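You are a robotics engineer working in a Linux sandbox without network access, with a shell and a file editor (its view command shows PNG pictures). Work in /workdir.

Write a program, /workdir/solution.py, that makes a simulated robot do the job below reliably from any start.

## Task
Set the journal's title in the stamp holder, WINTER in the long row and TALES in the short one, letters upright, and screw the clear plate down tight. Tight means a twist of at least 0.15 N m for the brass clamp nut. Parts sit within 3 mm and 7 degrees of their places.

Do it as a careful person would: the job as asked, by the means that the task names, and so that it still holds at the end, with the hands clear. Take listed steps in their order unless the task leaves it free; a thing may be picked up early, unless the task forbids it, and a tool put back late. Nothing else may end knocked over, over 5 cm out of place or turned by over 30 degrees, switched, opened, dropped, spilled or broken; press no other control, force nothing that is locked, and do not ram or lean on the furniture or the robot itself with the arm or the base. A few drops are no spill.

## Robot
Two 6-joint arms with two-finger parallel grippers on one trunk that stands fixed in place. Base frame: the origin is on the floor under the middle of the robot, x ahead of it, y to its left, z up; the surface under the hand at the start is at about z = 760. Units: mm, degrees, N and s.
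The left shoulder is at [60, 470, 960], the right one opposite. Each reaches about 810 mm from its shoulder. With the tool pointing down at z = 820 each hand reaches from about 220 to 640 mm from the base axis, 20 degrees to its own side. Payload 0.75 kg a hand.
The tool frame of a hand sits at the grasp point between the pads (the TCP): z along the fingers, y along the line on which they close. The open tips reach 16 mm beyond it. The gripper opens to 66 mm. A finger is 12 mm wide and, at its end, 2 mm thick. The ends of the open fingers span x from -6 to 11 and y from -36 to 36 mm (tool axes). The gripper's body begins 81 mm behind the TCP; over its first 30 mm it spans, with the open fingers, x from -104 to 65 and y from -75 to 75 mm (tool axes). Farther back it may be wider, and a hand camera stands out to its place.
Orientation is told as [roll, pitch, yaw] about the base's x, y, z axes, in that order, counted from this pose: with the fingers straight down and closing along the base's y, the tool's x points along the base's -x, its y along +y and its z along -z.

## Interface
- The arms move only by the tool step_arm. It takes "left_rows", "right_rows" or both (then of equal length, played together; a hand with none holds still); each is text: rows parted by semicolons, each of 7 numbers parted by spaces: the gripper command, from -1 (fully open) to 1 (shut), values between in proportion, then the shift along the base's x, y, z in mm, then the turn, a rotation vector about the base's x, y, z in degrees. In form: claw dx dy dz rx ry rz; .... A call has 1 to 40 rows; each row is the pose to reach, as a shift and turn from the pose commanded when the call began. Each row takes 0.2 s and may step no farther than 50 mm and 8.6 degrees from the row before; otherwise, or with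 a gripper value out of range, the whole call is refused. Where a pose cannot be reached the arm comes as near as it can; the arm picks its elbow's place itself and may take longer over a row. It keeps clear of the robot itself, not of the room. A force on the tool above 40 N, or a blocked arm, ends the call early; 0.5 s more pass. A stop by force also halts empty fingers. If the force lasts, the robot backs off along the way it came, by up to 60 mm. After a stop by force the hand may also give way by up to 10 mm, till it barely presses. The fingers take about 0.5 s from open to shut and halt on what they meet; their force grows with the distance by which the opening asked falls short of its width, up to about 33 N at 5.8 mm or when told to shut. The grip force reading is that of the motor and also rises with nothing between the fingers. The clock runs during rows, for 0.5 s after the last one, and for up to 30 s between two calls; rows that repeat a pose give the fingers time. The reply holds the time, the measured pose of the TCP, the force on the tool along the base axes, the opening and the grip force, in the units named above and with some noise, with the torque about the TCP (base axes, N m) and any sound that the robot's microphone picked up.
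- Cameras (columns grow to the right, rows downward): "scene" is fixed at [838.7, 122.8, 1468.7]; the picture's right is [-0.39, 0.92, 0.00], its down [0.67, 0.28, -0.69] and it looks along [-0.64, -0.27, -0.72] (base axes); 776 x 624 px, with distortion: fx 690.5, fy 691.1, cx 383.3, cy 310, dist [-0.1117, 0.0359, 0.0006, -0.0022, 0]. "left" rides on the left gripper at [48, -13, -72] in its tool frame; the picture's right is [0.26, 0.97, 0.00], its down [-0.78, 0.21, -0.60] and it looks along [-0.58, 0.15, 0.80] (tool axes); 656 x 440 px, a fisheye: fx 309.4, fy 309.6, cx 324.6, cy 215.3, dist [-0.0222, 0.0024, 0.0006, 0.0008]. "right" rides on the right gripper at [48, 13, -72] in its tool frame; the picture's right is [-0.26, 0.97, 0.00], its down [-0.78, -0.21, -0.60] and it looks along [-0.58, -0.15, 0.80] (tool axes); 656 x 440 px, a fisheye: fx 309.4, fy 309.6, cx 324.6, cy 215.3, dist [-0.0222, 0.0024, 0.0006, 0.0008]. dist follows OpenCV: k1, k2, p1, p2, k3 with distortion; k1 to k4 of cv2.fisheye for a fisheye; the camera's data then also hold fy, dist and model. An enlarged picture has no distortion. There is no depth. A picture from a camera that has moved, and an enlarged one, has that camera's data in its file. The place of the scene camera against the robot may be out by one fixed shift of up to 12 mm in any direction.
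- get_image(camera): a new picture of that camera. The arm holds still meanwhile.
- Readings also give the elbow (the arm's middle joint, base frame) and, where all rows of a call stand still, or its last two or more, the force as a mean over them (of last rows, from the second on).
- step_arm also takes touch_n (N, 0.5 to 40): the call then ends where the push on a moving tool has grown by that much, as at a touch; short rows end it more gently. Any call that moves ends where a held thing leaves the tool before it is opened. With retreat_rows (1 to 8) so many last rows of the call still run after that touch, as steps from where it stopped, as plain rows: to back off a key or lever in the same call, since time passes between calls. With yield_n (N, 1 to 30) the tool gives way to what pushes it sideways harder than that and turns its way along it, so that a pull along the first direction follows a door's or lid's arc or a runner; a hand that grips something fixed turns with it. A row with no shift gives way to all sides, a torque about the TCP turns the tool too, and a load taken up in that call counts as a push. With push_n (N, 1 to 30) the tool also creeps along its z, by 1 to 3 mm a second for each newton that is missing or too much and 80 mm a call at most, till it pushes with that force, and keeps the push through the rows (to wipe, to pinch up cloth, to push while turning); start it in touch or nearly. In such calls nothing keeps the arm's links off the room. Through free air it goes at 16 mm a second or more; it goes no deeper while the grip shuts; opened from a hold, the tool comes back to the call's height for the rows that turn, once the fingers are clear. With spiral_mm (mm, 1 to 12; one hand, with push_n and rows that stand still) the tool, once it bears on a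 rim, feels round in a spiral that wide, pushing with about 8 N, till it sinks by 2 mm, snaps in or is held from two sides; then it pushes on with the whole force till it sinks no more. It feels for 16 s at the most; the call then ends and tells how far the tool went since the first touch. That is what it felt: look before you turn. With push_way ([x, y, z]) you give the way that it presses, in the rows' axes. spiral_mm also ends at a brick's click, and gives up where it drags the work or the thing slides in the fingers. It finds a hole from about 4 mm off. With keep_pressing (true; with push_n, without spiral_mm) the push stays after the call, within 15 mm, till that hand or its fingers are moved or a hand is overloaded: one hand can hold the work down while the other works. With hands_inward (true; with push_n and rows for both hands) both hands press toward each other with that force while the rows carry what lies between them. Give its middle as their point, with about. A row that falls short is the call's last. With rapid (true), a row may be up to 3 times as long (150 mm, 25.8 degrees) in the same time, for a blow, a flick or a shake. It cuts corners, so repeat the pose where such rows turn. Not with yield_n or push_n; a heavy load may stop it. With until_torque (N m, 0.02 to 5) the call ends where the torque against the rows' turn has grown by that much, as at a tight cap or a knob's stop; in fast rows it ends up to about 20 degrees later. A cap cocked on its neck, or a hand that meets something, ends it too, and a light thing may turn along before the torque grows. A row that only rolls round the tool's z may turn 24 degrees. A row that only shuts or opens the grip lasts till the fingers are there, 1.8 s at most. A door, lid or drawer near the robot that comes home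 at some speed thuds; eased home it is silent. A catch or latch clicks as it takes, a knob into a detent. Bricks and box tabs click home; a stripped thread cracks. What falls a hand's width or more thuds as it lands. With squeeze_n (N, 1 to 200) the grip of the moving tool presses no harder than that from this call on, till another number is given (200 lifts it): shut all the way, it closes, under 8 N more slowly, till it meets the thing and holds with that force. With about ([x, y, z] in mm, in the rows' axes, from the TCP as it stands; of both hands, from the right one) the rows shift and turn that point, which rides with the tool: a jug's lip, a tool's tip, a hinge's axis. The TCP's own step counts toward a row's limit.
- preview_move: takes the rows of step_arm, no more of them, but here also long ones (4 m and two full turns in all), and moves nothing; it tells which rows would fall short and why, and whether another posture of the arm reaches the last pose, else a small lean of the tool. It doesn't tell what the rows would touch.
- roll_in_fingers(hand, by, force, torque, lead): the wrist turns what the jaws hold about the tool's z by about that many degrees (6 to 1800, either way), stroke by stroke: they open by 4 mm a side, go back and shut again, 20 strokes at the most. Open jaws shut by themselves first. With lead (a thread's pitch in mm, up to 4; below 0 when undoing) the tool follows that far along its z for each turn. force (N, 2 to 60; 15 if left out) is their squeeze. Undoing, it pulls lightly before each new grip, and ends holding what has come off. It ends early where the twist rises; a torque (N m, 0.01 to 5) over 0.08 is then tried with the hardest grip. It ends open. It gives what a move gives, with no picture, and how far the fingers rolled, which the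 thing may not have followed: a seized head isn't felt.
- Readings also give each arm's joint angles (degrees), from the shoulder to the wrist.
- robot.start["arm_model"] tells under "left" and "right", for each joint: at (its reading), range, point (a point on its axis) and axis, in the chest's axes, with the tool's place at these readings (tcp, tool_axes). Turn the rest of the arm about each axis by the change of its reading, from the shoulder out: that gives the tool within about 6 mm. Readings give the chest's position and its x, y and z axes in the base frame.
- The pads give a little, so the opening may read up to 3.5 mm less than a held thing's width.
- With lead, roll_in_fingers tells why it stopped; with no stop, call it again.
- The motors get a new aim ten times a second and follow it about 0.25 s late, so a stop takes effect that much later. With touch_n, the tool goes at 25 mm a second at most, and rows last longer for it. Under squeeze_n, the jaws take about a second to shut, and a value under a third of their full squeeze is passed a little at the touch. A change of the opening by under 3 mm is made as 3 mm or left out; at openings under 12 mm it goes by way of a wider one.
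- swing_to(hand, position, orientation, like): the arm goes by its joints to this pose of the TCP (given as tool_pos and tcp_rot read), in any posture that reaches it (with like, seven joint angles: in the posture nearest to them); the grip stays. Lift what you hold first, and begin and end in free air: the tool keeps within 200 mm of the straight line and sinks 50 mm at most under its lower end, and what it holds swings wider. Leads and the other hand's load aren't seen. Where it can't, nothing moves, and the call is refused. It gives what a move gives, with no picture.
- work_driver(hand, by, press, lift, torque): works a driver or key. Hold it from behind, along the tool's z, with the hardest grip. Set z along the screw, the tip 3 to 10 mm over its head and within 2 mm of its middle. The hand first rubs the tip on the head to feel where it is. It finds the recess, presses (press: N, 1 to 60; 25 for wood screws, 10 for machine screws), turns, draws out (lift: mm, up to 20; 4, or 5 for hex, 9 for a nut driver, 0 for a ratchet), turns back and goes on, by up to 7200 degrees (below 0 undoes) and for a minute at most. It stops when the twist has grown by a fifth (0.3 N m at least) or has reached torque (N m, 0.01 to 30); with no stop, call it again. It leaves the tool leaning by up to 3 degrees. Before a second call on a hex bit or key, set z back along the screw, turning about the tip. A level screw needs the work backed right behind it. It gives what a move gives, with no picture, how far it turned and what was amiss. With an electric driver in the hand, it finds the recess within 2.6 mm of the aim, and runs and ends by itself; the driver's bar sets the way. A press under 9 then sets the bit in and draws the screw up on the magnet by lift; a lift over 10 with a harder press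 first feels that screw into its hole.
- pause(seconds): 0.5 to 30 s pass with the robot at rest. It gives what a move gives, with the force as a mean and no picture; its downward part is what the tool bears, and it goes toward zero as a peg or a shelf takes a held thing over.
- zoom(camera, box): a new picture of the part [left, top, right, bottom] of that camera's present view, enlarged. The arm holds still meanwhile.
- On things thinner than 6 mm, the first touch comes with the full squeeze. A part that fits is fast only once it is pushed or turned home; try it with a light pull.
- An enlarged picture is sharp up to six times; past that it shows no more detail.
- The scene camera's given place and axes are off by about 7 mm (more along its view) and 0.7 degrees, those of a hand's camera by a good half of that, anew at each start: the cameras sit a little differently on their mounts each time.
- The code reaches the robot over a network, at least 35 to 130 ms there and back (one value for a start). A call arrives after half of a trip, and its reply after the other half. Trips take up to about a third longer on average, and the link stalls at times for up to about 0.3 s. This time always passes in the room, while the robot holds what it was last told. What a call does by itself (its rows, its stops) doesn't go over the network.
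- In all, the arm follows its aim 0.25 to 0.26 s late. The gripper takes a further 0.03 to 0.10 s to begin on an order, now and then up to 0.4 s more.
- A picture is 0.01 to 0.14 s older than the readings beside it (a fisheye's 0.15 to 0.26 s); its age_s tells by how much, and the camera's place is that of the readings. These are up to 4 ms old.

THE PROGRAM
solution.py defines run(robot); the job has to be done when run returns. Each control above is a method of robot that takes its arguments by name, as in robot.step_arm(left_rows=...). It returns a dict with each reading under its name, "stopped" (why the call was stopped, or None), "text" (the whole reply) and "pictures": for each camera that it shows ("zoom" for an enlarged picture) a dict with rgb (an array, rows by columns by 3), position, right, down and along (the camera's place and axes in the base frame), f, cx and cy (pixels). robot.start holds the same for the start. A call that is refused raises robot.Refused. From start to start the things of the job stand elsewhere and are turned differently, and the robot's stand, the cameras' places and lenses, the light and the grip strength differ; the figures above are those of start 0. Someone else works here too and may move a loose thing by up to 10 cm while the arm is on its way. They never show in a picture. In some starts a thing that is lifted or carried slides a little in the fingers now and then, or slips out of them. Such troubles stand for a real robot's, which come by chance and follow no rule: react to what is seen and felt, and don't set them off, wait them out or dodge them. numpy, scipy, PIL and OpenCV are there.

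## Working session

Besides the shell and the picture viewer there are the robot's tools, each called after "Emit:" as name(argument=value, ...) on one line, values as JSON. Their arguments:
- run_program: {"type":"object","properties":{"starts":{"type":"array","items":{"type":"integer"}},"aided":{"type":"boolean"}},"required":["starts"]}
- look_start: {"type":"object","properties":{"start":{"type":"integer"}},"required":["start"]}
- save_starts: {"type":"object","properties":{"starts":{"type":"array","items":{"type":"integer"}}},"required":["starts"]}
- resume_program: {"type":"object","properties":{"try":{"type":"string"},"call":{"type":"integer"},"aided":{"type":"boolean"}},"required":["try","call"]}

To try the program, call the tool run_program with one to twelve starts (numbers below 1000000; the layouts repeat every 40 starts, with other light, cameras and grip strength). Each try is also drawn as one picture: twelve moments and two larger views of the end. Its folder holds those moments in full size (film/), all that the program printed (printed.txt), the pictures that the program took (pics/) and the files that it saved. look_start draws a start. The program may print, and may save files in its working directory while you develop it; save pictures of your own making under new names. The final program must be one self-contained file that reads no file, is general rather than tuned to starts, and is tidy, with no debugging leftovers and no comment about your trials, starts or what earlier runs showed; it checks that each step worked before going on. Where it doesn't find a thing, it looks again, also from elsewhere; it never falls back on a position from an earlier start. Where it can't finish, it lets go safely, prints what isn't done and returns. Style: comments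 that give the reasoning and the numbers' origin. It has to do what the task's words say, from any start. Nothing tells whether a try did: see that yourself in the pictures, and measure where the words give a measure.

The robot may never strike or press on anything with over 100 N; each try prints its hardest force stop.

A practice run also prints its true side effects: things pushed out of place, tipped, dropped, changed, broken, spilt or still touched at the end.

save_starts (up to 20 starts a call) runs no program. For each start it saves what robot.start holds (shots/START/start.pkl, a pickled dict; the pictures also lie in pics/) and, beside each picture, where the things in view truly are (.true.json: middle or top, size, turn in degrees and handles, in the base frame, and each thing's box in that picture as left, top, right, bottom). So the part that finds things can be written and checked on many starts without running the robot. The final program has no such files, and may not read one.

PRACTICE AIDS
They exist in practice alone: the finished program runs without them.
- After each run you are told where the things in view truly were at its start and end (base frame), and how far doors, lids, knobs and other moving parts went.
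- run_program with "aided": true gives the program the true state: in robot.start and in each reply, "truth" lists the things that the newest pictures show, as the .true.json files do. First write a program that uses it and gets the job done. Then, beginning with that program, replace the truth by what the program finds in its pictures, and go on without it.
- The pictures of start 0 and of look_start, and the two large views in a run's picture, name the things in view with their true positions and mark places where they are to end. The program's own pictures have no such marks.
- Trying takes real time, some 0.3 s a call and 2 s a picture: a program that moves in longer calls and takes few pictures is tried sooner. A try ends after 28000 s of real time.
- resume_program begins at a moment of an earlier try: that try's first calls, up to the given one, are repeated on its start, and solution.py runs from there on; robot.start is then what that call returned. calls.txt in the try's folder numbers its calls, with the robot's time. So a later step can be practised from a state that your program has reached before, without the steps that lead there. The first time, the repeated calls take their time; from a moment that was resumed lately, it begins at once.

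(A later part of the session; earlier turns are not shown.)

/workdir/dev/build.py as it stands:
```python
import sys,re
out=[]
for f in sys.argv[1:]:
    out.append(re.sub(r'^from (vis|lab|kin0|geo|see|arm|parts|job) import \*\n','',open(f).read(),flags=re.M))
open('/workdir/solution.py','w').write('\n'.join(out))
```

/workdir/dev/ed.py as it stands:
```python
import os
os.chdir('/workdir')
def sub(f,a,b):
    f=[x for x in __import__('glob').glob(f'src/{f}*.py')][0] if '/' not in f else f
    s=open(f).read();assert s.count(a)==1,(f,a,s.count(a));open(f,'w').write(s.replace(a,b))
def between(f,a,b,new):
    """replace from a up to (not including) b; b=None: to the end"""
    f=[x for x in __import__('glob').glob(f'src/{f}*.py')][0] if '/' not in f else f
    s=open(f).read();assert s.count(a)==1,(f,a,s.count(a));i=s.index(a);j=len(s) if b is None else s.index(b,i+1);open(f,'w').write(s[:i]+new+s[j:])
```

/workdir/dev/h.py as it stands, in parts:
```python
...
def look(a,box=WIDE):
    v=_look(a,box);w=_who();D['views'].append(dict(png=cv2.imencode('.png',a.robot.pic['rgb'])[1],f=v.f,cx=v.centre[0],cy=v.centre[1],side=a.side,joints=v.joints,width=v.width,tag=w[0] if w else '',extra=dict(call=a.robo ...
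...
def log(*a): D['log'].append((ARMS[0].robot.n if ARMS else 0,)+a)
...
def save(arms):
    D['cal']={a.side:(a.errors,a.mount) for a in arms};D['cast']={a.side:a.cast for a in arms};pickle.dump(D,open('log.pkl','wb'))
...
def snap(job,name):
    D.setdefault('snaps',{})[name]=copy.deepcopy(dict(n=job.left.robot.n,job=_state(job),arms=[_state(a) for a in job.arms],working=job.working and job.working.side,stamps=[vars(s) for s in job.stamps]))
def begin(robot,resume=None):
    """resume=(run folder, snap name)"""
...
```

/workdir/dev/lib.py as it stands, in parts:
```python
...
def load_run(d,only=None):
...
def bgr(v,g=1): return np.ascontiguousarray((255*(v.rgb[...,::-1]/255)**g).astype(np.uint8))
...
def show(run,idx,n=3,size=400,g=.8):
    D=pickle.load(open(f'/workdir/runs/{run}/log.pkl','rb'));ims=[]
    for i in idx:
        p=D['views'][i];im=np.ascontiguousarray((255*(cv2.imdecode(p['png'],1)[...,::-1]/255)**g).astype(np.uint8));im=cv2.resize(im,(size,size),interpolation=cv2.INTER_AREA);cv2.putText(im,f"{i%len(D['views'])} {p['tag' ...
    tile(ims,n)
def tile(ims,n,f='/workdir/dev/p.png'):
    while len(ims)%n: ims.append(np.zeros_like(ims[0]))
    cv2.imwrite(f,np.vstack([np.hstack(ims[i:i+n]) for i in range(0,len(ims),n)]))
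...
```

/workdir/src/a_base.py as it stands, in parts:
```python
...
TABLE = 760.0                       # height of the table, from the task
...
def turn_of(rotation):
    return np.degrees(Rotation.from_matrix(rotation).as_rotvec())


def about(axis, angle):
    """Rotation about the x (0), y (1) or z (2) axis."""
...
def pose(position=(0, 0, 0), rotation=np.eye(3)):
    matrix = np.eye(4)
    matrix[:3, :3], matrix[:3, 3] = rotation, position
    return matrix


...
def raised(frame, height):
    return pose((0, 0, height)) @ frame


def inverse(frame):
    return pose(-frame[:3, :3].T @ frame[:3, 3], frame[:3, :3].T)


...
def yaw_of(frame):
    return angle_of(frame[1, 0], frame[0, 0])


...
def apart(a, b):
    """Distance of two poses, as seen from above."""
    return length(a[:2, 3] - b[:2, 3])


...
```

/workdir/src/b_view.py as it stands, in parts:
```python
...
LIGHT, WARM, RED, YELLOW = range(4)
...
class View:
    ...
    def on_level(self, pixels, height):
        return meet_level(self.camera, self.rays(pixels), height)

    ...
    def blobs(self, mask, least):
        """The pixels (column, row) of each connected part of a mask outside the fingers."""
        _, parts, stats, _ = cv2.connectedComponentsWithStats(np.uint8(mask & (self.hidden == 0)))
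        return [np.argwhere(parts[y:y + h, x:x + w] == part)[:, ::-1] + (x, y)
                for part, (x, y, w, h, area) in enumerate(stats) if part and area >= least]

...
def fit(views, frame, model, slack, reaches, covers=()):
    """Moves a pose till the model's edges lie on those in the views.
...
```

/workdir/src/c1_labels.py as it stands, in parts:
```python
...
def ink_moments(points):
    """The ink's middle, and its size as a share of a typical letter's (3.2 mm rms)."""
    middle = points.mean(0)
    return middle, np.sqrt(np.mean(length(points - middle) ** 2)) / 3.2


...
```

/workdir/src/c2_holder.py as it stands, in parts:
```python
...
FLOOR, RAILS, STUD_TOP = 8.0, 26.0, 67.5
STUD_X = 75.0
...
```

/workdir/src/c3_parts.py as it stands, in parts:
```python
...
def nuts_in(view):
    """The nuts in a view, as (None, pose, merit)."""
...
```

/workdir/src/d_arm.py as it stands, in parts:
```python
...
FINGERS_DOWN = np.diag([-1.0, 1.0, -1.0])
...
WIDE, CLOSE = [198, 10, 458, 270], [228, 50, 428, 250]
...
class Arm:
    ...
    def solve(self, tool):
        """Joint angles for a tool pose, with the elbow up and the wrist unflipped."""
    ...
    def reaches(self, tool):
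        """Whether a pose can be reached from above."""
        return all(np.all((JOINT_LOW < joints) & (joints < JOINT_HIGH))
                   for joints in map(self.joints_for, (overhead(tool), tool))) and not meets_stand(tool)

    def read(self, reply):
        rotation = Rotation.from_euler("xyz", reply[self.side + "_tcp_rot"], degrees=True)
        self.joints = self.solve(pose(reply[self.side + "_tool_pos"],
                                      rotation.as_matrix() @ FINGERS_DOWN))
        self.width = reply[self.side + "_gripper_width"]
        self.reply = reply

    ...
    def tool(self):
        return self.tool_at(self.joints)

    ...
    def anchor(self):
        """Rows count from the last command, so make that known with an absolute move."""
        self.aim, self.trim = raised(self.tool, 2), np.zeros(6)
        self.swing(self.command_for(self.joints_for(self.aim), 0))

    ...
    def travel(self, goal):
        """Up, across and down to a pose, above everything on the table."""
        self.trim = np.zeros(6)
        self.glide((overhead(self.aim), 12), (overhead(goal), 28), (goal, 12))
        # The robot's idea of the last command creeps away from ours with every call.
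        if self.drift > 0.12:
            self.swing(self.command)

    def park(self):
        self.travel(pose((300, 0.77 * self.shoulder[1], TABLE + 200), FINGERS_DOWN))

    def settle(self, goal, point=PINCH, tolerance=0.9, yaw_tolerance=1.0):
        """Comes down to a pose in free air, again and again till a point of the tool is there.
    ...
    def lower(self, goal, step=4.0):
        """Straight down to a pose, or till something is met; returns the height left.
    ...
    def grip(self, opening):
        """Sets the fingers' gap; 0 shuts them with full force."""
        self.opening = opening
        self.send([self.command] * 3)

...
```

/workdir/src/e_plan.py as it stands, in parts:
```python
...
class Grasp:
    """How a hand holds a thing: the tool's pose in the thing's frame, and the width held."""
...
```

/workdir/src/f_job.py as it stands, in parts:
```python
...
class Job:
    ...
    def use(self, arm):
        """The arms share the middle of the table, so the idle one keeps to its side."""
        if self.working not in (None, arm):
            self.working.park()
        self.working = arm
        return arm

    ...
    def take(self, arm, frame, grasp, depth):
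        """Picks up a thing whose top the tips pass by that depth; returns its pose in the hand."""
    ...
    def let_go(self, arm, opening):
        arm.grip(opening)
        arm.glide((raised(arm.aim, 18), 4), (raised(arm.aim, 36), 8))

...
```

Emit:
run_program(starts=[4,0,3,1])

```text
start 4: the program ran to its end; ended at 947 s after 543 calls; force stops 0; side effects: none; picture: runs/017_start4/film.png
truly, at the start (base frame, mm): letter a stamp middle [416.0, 53.0, 787.0], turned -90.0 degrees; letter e stamp middle [500.0, -23.0, 781.0], turned 79.0 degrees; letter e stamp middle [416.0, -49.0, 787.0], turned -90.0 degrees; letter i stamp middle [446.0, 48.0, 781.0], turned -18.0 degrees; letter l stamp middle [370.0, 19.0, 787.0], turned -90.0 degrees; letter n stamp middle [370.0, -15.0, 787.0], turned -90.0 degrees; letter r stamp middle [324.0, 53.0, 787.0], turned -90.0 degrees; letter s stamp middle [324.0, 19.0, 787.0], turned -90.0 degrees; letter t stamp middle [324.0, -15.0, 787.0], turned -90.0 degrees; letter t stamp middle [324.0, -49.0, 787.0], turned -90.0 degrees; letter w stamp middle [324.0, -83.0, 787.0], turned -90.0 degrees; clear clamp plate middle [388.0, -475.0, 779.0], turned -90.0 degrees; brass clamp nut middle [476.0, -443.0, 767.0], turned 152.0 degrees; brass clamp nut middle [306.0, -471.0, 775.0], turned -111.0 degrees; letter d stamp middle [416.0, 19.0, 787.0], turned -90.0 degrees; letter o stamp middle [370.0, -49.0, 787.0], turned -90.0 degrees
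truly, at the end (base frame, mm): letter a stamp middle [422.0, -223.0, 789.0], turned -90.0 degrees; letter e stamp middle [458.0, -266.0, 789.0], turned -90.0 degrees; letter e stamp middle [422.0, -257.0, 789.0], turned -90.0 degrees; letter i stamp middle [458.0, -215.0, 789.0], turned -91.0 degrees; letter l stamp middle [422.0, -240.0, 789.0], turned -90.0 degrees; letter n stamp middle [458.0, -231.0, 789.0], turned -90.0 degrees; letter r stamp middle [458.0, -283.0, 789.0], turned -90.0 degrees; letter s stamp middle [422.0, -275.0, 789.0], turned -90.0 degrees; letter t stamp middle [422.0, -206.0, 789.0], turned -90.0 degrees; letter t stamp middle [458.0, -248.0, 789.0], turned -90.0 degrees; letter w stamp middle [458.0, -197.0, 789.0], turned -90.0 degrees; clear clamp plate middle [440.0, -240.0, 813.0], turned 90.0 degrees; brass clamp nut middle [476.0, -443.0, 767.0], turned 152.0 degrees; brass clamp nut middle [306.0, -471.0, 775.0], turned -111.0 degrees; small parts board middle [360.0, -475.0, 768.0], turned -90.0 degrees; stamp holder middle [440.0, -240.0, 793.0], turned -90.0 degrees
truly, parts that move: journal cover turns from 0 (shut) to 192 (open) degrees: -0 at the start, -0 to -0 on the way, -0 at the end; front leaf of the bethlehem card turns from 0 (shut) to 180 (open) degrees: -0 at the start, -0 to -0 on the way, -0 at the end
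survey 90.1 POTTSRAHNDLIWEE 2 True True
letters 468

start 0: the program ran to its end; ended at 1127 s after 581 calls; force stops 0; side effects: none; picture: runs/017_start0/film.png
truly, at the start (base frame, mm): letter a stamp middle [446.0, 147.0, 781.0], turned -137.0 degrees; letter e stamp middle [487.0, 72.0, 781.0], turned 144.0 degrees; letter e stamp middle [416.0, 51.0, 787.0], turned -90.0 degrees; letter i stamp middle [370.0, 153.0, 787.0], turned -90.0 degrees; letter l stamp middle [448.0, 89.0, 767.0], turned 92.0 degrees; letter n stamp middle [370.0, 119.0, 787.0], turned -85.0 degrees; letter r stamp middle [324.0, 153.0, 787.0], turned -90.0 degrees; letter s stamp middle [324.0, 119.0, 787.0], turned -90.0 degrees; letter t stamp middle [324.0, 85.0, 787.0], turned -90.0 degrees; letter t stamp middle [324.0, 51.0, 787.0], turned -90.0 degrees; letter w stamp middle [324.0, 17.0, 787.0], turned -90.0 degrees; clear clamp plate middle [406.0, -358.0, 779.0], turned -86.0 degrees; brass clamp nut middle [325.0, -346.0, 775.0], turned -117.0 degrees; brass clamp nut middle [338.0, -418.0, 775.0], turned -139.0 degrees; letter p stamp middle [370.0, 17.0, 787.0], turned -90.0 degrees; stamp holder middle [440.0, -140.0, 793.0], turned -90.0 degrees
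truly, at the end (base frame, mm): letter a stamp middle [422.0, -123.0, 789.0], turned -90.0 degrees; letter e stamp middle [422.0, -157.0, 789.0], turned -90.0 degrees; letter e stamp middle [458.0, -166.0, 789.0], turned -90.0 degrees; letter i stamp middle [458.0, -114.0, 789.0], turned -90.0 degrees; letter l stamp middle [242.0, 21.0, 767.0], turned -61.0 degrees; letter n stamp middle [458.0, -131.0, 789.0], turned -90.0 degrees; letter r stamp middle [458.0, -183.0, 789.0], turned -90.0 degrees; letter s stamp middle [422.0, -175.0, 789.0], turned -90.0 degrees; letter t stamp middle [458.0, -149.0, 789.0], turned -89.0 degrees; letter t stamp middle [422.0, -106.0, 789.0], turned -90.0 degrees; letter w stamp middle [458.0, -97.0, 789.0], turned -90.0 degrees; clear clamp plate middle [406.0, -358.0, 779.0], turned -86.0 degrees; brass clamp nut middle [325.0, -346.0, 775.0], turned -117.0 degrees; brass clamp nut middle [338.0, -418.0, 775.0], turned -139.0 degrees; letter p stamp middle [370.0, 17.0, 787.0], turned -90.0 degrees; letter o stamp middle [370.0, 51.0, 787.0], turned -90.0 degrees
truly, parts that move: journal cover turns from 0 (shut) to 192 (open) degrees: -0 at the start, -0 to -0 on the way, -0 at the end; front leaf of the bethlehem card turns from 0 (shut) to 180 (open) degrees: -0 at the start, -0 to -0 on the way, -0 at the end
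survey 93.7 WTSNDRAIEPHETO_ 2 True True
581 g, CLOSE), planned)
    ~~~~~~~~~~^^^^^^^^^^^^^^^^^^^^^^^^^^^^^^^^^^^^^^^^^^^^^^^^^^^^^^^^^^^^^^^^^^^^^^^^^^^^^
  File "solution.py", line 1331, in sight
    raise Trouble(f"a stamp ({stamp.letter or 'lying'}) is not where it should be")
<run_path>.Trouble: a stamp (lying) is not where it should be

start 3: the program ran to its end; ended at 826 s after 450 calls; force stops 0; side effects: none; picture: runs/017_start3/film.png
truly, at the start (base frame, mm): letter a stamp middle [416.0, 53.0, 787.0], turned -90.0 degrees; letter e stamp middle [416.0, -15.0, 787.0], turned -90.0 degrees; letter e stamp middle [467.0, 56.0, 767.0], turned -72.0 degrees; letter i stamp middle [370.0, 53.0, 787.0], turned -90.0 degrees; letter l stamp middle [457.0, -39.0, 781.0], turned 142.0 degrees; letter n stamp middle [498.0, -48.0, 781.0], turned 28.0 degrees; letter r stamp middle [324.0, 53.0, 787.0], turned -90.0 degrees; letter s stamp middle [324.0, 19.0, 787.0], turned -90.0 degrees; letter t stamp middle [446.0, 3.0, 781.0], turned 20.0 degrees; letter t stamp middle [324.0, -49.0, 787.0], turned -90.0 degrees; letter w stamp middle [264.0, -38.0, 767.0], turned -144.0 degrees; clear clamp plate middle [380.0, -477.0, 779.0], turned -93.0 degrees; brass clamp nut middle [315.0, -439.0, 775.0], turned -93.0 degrees; brass clamp nut middle [475.0, -519.0, 767.0], turned 1.0 degrees; letter d stamp middle [416.0, 19.0, 787.0], turned -90.0 degrees; letter o stamp middle [370.0, -49.0, 787.0], turned -90.0 degrees
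truly, at the end (base frame, mm): letter a stamp middle [422.0, -223.0, 789.0], turned -90.0 degrees; letter e stamp middle [458.0, -265.0, 789.0], turned -90.0 degrees; letter e stamp middle [467.0, 56.0, 767.0], turned -72.0 degrees; letter i stamp middle [458.0, -214.0, 789.0], turned -91.0 degrees; letter l stamp middle [422.0, -240.0, 789.0], turned -90.0 degrees; letter n stamp middle [458.0, -231.0, 789.0], turned -90.0 degrees; letter r stamp middle [458.0, -283.0, 789.0], turned -90.0 degrees; letter s stamp middle [422.0, -274.0, 789.0], turned -90.0 degrees; letter t stamp middle [422.0, -206.0, 789.0], turned -90.0 degrees; letter t stamp middle [458.0, -248.0, 789.0], turned -90.0 degrees; letter w stamp middle [306.0, 112.0, 767.0], turned 92.0 degrees; clear clamp plate middle [380.0, -477.0, 779.0], turned -93.0 degrees; brass clamp nut middle [315.0, -439.0, 775.0], turned -93.0 degrees; brass clamp nut middle [475.0, -519.0, 767.0], turned 1.0 degrees; letter d stamp middle [416.0, 20.0, 787.0], turned -90.0 degrees; letter stand middle [370.0, -14.0, 768.0], turned -90.0 degrees
truly, parts that move: journal cover turns from 0 (shut) to 192 (open) degrees: -0 at the start, -0 to -0 on the way, -0 at the end; front leaf of the bethlehem card turns from 0 (shut) to 180 (open) degrees: -0 at the start, -0 to -0 on the way, -0 at the end
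survey 92.6 POTSHNLETDAIR__ 2 True True
450    ~~~^^^^^^^^^^^^^^^^^^^^^^^^^^
  File "solution.py", line 1349, in move_stamp
    held = self.take(arm, stamp.frame, grasp, 13)
  File "solution.py", line 1283, in take
    raise Trouble("the fingers met something on their way down")
<run_path>.Trouble: the fingers met something on their way down

start 1: the program ran to its end; ended at 1279 s after 705 calls; force stops 0; side effects: none; picture: runs/017_start1/film.png
truly, at the start (base frame, mm): letter a stamp middle [416.0, 153.0, 787.0], turned -90.0 degrees; letter e stamp middle [416.0, 85.0, 787.0], turned -90.0 degrees; letter e stamp middle [416.0, 51.0, 787.0], turned -90.0 degrees; letter i stamp middle [472.0, 56.0, 781.0], turned -136.0 degrees; letter l stamp middle [448.0, 177.0, 781.0], turned -57.0 degrees; letter n stamp middle [370.0, 85.0, 787.0], turned -90.0 degrees; letter r stamp middle [324.0, 153.0, 787.0], turned -90.0 degrees; letter s stamp middle [324.0, 119.0, 787.0], turned -90.0 degrees; letter t stamp middle [324.0, 85.0, 787.0], turned -90.0 degrees; letter t stamp middle [324.0, 51.0, 787.0], turned -90.0 degrees; letter w stamp middle [307.0, -12.0, 781.0], turned -10.0 degrees; clear clamp plate middle [377.0, -360.0, 779.0], turned -93.0 degrees; brass clamp nut middle [318.0, -355.0, 775.0], turned 68.0 degrees; brass clamp nut middle [315.0, -407.0, 775.0], turned -159.0 degrees; letter d stamp middle [416.0, 119.0, 787.0], turned -90.0 degrees; letter o stamp middle [370.0, 51.0, 787.0], turned -90.0 degrees
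truly, at the end (base frame, mm): letter a stamp middle [422.0, -123.0, 789.0], turned -90.0 degrees; letter e stamp middle [422.0, -157.0, 789.0], turned -90.0 degrees; letter e stamp middle [458.0, -166.0, 789.0], turned -90.0 degrees; letter i stamp middle [458.0, -114.0, 789.0], turned -90.0 degrees; letter l stamp middle [422.0, -140.0, 789.0], turned -90.0 degrees; letter n stamp middle [458.0, -132.0, 789.0], turned -90.0 degrees; letter r stamp middle [458.0, -183.0, 789.0], turned -90.0 degrees; letter s stamp middle [422.0, -175.0, 789.0], turned -90.0 degrees; letter t stamp middle [422.0, -106.0, 789.0], turned -90.0 degrees; letter t stamp middle [458.0, -148.0, 789.0], turned -90.0 degrees; letter w stamp middle [458.0, -97.0, 789.0], turned -90.0 degrees; clear clamp plate middle [440.0, -139.0, 813.0], turned 90.0 degrees; brass clamp nut middle [318.0, -355.0, 775.0], turned 68.0 degrees; brass clamp nut middle [315.0, -407.0, 775.0], turned -159.0 degrees; small parts board middle [349.0, -358.0, 768.0], turned -93.0 degrees; letter d stamp middle [416.0, 120.0, 787.0], turned -90.0 degrees
truly, parts that move: journal cover turns from 0 (shut) to 192 (open) degrees: -0 at the start, -0 to -0 on the way, -0 at the end; third journal page turns from 0 (shut) to 178 (open) degrees: -0 at the start, -0 to -0 on the way, -0 at the end; front leaf of the bethlehem card turns from 0 (shut) to 180 (open) degrees: -0 at the start, -0 to -0 on the way, -0 at the end
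survey 90.7 WTTNERDSLAPHEIO 2 True True
letters 632
```

```bash
cd /workdir/dev; python3 -c "
from lib import *
for r in ('017_start4','017_start1'):
    D,A,_=load_run(r,lambda i,p:False);print({k:v['n'] for k,v in D['snaps'].items() if isinstance(k,str)})
    for l in D['log']:
        if l[1] in('stir','left'): print(l,end=' ')
        if l[1]=='plate': print(l[2][:3,3],yaw_of(l[2]),l[3:])
        if l[1]=='grasp': print(l[2],turn_of(l[3][:3,:3]@FINGERS_DOWN))
show('017_start4',list(range(-18,0))[:12],4,350)"
```

```text
{'survey': 83, 'letters': 468, 'plate': 493, 'over': 516, 'plated': 529, 'end': 543}
(142, 'stir', 1.5, np.float64(0.2455124966099902)) [ 394.41 -477.15  781.59] 89.8196225650506 (np.float64(0.8366197183098592), np.int64(594))
10.82708573523723 [0. 0. 0.]
(523, 'left', np.float64(0.6418961507797576)) {'survey': 83, 'letters': 632, 'plate': 658, 'over': 679, 'plated': 691, 'end': 705}
(294, 'stir', 1.5, np.float64(12.645402819728133)) (297, 'stir', 2.2, np.float64(12.626205722432132)) (300, 'stir', 3, np.float64(12.642157823270168)) (383, 'stir', 1.5, np.float64(-0.17142286986631916)) [ 380.28 -357.37  780.56] 87.16625572257587 (np.float64(0.9916434540389972), np.int64(712))
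17.754536140760063 [0. 0. 0.]
(685, 'left', np.float64(0.2489674964990627)) 
```

View /workdir/dev/p.png

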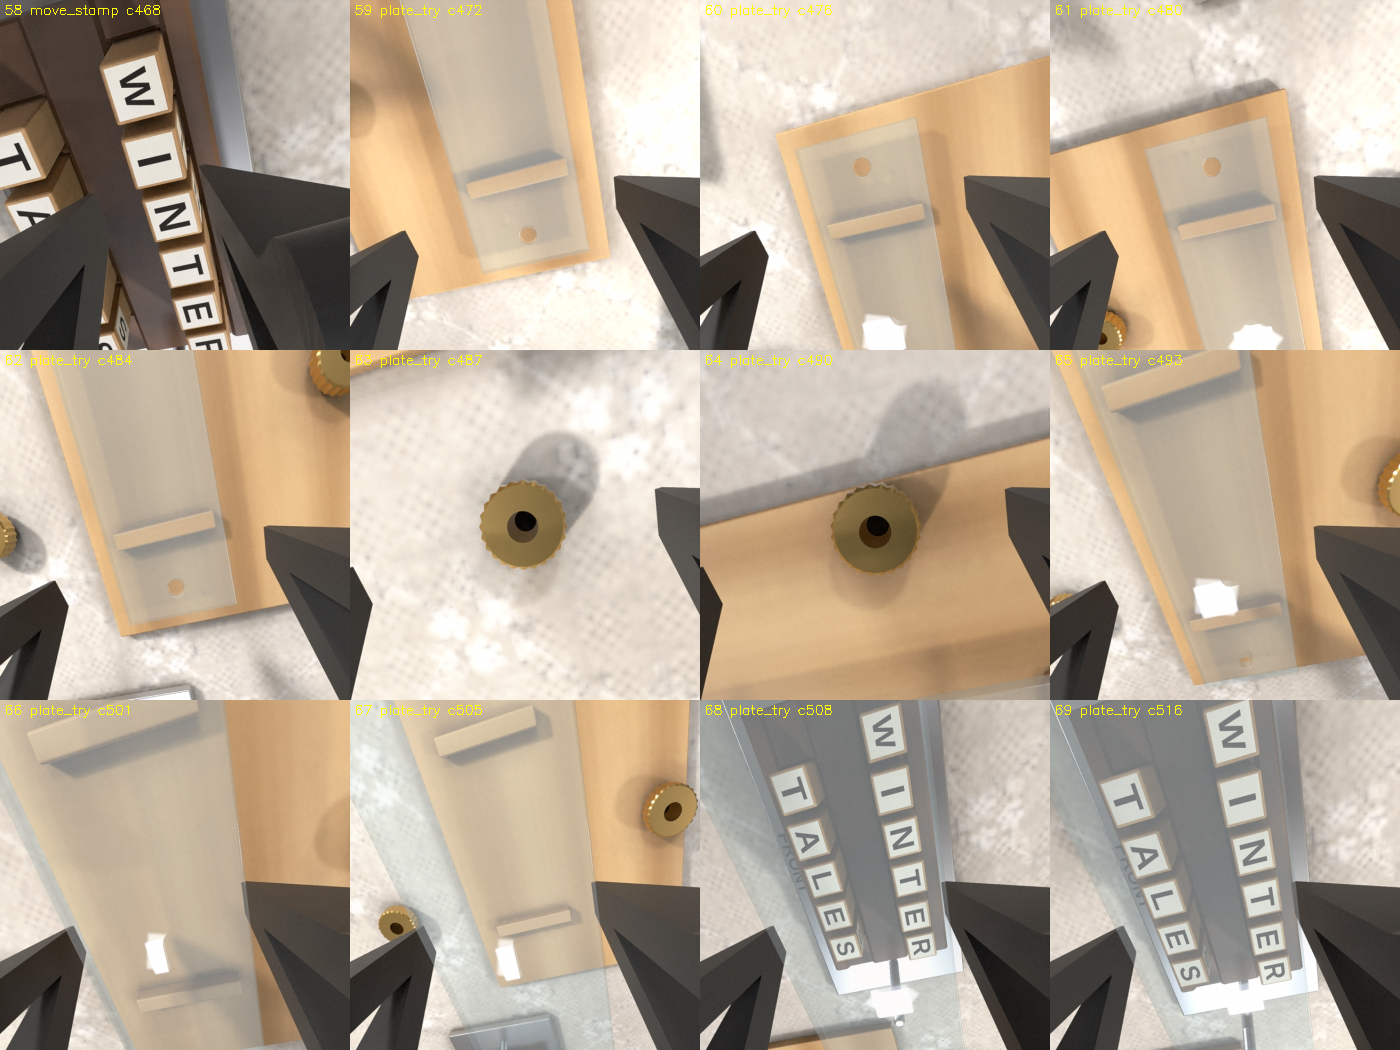

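```bash
cd /workdir/dev; cat > e9.py <<'EOF'
def extra(r): return [l for l in r['text'].split('\n') if not l.startswith(('left_','chest','right_joint','right_elbow','right_tcp'))]
def nut_try(job,N,sx):
    a=job.use(job.right);a.opening=50;S=job.holder@pose((sx*STUD_X,0,FLOOR+48+14))
    yaw=yaw_of(job.holder)+(180 if sx<0 else 0)
    T=min((pose(N[:3,3],about(2,y)@FINGERS_DOWN) for y in range(0,360,30)),key=lambda T:abs(a.solve(T)[5]))
    a.travel(raised(T,45));v=a.look(CLOSE);N=min((f for _,f,_ in nuts_in(v)),key=lambda f:apart(f,N));log('nut',N)
    G=Grasp(pose((0,0,16.2-11),T[:3,:3]),23.4);N=pose(N[:3,3]);a.grip(G.opening);held=job.take(a,N,G,11);log('held',held,a.width);a.look(CLOSE)
    T=next(T for T in(pose(S[:3,3],about(2,yaw+d)@FINGERS_DOWN) for d in(0,30,-30,60,-60,90,-90,180)) if a.reaches(T));T=pose(S[:3,3],T[:3,:3]@held[:3,:3])@inverse(held)
    a.travel(raised(T,50));a.look();a.look(CLOSE);a.settle(raised(T,19),held[:3,3],.6);a.look(CLOSE);snap(job,f'over{sx}')
    left=a.lower(T,3);a.look(CLOSE);print('left %.1f'%left,a.width,(a.tool@held)[:3,3]-S[:3,3]);snap(job,f'on{sx}')
    for k in range(4):
        r=a.robot.roll_in_fingers(hand='right',by=1440,force=15,torque=.25,lead=1.);a.read(r);print(extra(r),(a.tool@held)[:3,3]-S[:3,3]);a.look(CLOSE)
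        if r['stopped']: break
    a.opening=a.width;a.anchor();job.let_go(a,50);a.look(CLOSE)
def run(robot):
    job=begin(robot,('017_start4','end'))
    try:
        for N,sx in zip(job.nuts,(1,-1)): nut_try(job,N,sx)
        job.right.park()
    except Exception: print(job.left.robot.n,traceback.format_exc()[-300:])
    save(job.arms)
EOF
python3 build.py ../src/*.py h.py e9.py; tail -2 ../runs/017_start4/calls.txt
```

```text
542 941.7 s zoom
543 946.9 s step_arm
```

Emit:
resume_program(try="runs/017_start4", call=543)

```text
start 4: the program ran to its end; ended at 952 s after 3 calls; force stops 0; side effects: none; picture: runs/018_start4/film.png
truly, at the start (base frame, mm): letter a stamp middle [416.0, 53.0, 787.0], turned -90.0 degrees; letter e stamp middle [500.0, -23.0, 781.0], turned 79.0 degrees; letter e stamp middle [416.0, -49.0, 787.0], turned -90.0 degrees; letter i stamp middle [446.0, 48.0, 781.0], turned -18.0 degrees; letter l stamp middle [370.0, 19.0, 787.0], turned -90.0 degrees; letter n stamp middle [370.0, -15.0, 787.0], turned -90.0 degrees; letter r stamp middle [324.0, 53.0, 787.0], turned -90.0 degrees; letter s stamp middle [324.0, 19.0, 787.0], turned -90.0 degrees; letter t stamp middle [324.0, -15.0, 787.0], turned -90.0 degrees; letter t stamp middle [324.0, -49.0, 787.0], turned -90.0 degrees; letter w stamp middle [324.0, -83.0, 787.0], turned -90.0 degrees; clear clamp plate middle [388.0, -475.0, 779.0], turned -90.0 degrees; brass clamp nut middle [476.0, -443.0, 767.0], turned 152.0 degrees; brass clamp nut middle [306.0, -471.0, 775.0], turned -111.0 degrees; letter d stamp middle [416.0, 19.0, 787.0], turned -90.0 degrees; letter o stamp middle [370.0, -49.0, 787.0], turned -90.0 degrees
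truly, at the end (base frame, mm): letter a stamp middle [422.0, -223.0, 789.0], turned -90.0 degrees; letter e stamp middle [458.0, -266.0, 789.0], turned -90.0 degrees; letter e stamp middle [422.0, -257.0, 789.0], turned -90.0 degrees; letter i stamp middle [458.0, -215.0, 789.0], turned -91.0 degrees; letter l stamp middle [422.0, -240.0, 789.0], turned -90.0 degrees; letter n stamp middle [458.0, -231.0, 789.0], turned -90.0 degrees; letter r stamp middle [458.0, -283.0, 789.0], turned -90.0 degrees; letter s stamp middle [422.0, -275.0, 789.0], turned -90.0 degrees; letter t stamp middle [422.0, -206.0, 789.0], turned -90.0 degrees; letter t stamp middle [458.0, -248.0, 789.0], turned -90.0 degrees; letter w stamp middle [458.0, -197.0, 789.0], turned -90.0 degrees; clear clamp plate middle [440.0, -240.0, 813.0], turned 90.0 degrees; brass clamp nut middle [476.0, -443.0, 767.0], turned 152.0 degrees; brass clamp nut middle [306.0, -471.0, 775.0], turned -111.0 degrees; small parts board middle [360.0, -475.0, 768.0], turned -90.0 degrees; stamp holder middle [440.0, -240.0, 793.0], turned -90.0 degrees
truly, parts that move: journal cover turns from 0 (shut) to 192 (open) degrees: -0 at the start, -0 to -0 on the way, -0 at the end; front leaf of the bethlehem card turns from 0 (shut) to 180 (open) degrees: -0 at the start, -0 to -0 on the way, -0 at the end
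546  "solution.py", line 1466, in nut_try
    a.travel(raised(T,45));v=a.look(CLOSE);N=min((f for _,f,_ in nuts_in(v)),key=lambda f:apart(f,N));log('nut',N)
                                             ~~~^^^^^^^^^^^^^^^^^^^^^^^^^^^^^^^^^^^^^^^^^^^^^^^^^^^^^
ValueError: min() iterable argument is empty
```

```bash
cd /workdir/dev; cat > t.py <<'EOF'
from lib import *
D,A,V=load_run('018_start4');v=V[0];scale=v.f/(v.eye[2]-TABLE);print(v.arm.cast,scale)
y=cv2.GaussianBlur(v.channels[YELLOW],(0,0),.7*scale)-v.arm.cast[YELLOW]
for px in v.blobs(y>.2,50):
    m,s=ink_moments(v.on_level(px,TABLE+11));print(len(px)/scale**2,m,s,fit([v],pose(m+(0,0,7)),nut_edges,(6,6,6,.1,.1,.1),(4,2,1))[1:])
tile([bgr(v),cv2.cvtColor(np.uint8(np.clip(y*300+80,0,255)),cv2.COLOR_GRAY2BGR)],2)
EOF
python3 t.py
```

```text
[225.7    0.11   0.05  -0.  ] 6.322494446917226
438.26057024464177 [ 481.6  -445.25  771.  ] 2.664120870443185 (np.float64(0.46), np.int64(23))
```

View /workdir/dev/p.png

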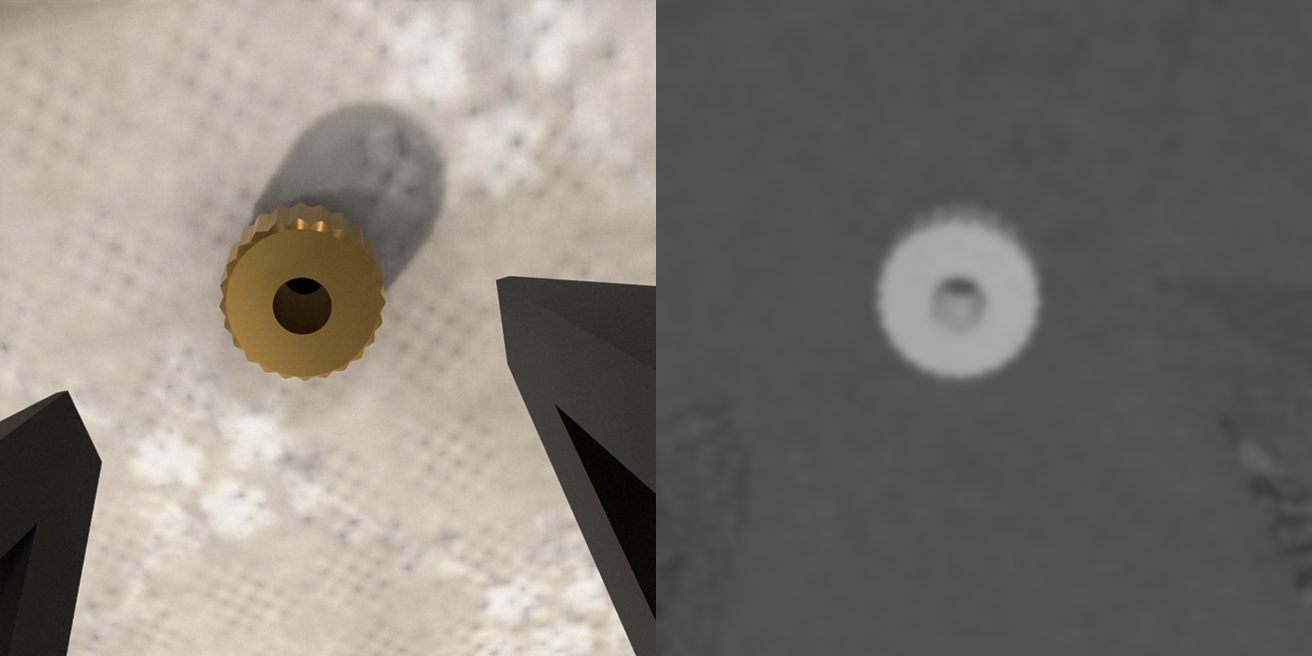

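```bash
cd /workdir; ls; wc -l src/*.py dev/*.py
```

```text
dev
pics
runs
shots
solution.py
src
start0
    96 src/a_base.py
   229 src/b_view.py
   190 src/c1_labels.py
    91 src/c2_holder.py
    76 src/c3_parts.py
   357 src/d_arm.py
   127 src/e_plan.py
   240 src/f_job.py
    56 dev/base.py
     5 dev/build.py
    35 dev/e1.py
    25 dev/e2.py
    50 dev/e3.py
    30 dev/e4.py
     8 dev/e5.py
    19 dev/e6.py
    29 dev/e7.py
    26 dev/e8.py
    21 dev/e9.py
     9 dev/ed.py
    45 dev/h.py
    33 dev/kin0.py
    70 dev/lab.py
    61 dev/lib.py
    13 dev/mont.py
    19 dev/plot.py
    14 dev/survey.py
     6 dev/t.py
     8 dev/t2.py
     6 dev/t3.py
    27 dev/t_arm.py
    47 dev/t_bundle.py
    32 dev/t_c3.py
    19 dev/t_c4.py
    10 dev/t_c5.py
    16 dev/t_cal1.py
    25 dev/t_cal2.py
    12 dev/t_f1.py
    27 dev/t_f2.py
     8 dev/t_fr.py
    26 dev/t_glyph0.py
    19 dev/t_glyph1.py
    21 dev/t_h2.py
    21 dev/t_h3.py
    34 dev/t_h4.py
    21 dev/t_hl.py
    31 dev/t_holder.py
    22 dev/t_id.py
    11 dev/t_id2.py
    33 dev/t_ih.py
     9 dev/t_ih2.py
    16 dev/t_ih3.py
    22 dev/t_lab.py
    11 dev/t_ly.py
    15 dev/t_pa.py
     8 dev/t_pl.py
    29 dev/t_plan.py
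    16 dev/t_scale.py
    16 dev/t_scat.py
    12 dev/t_st.py
    12 dev/util.py
   103 dev/vis.py
  2725 total
```

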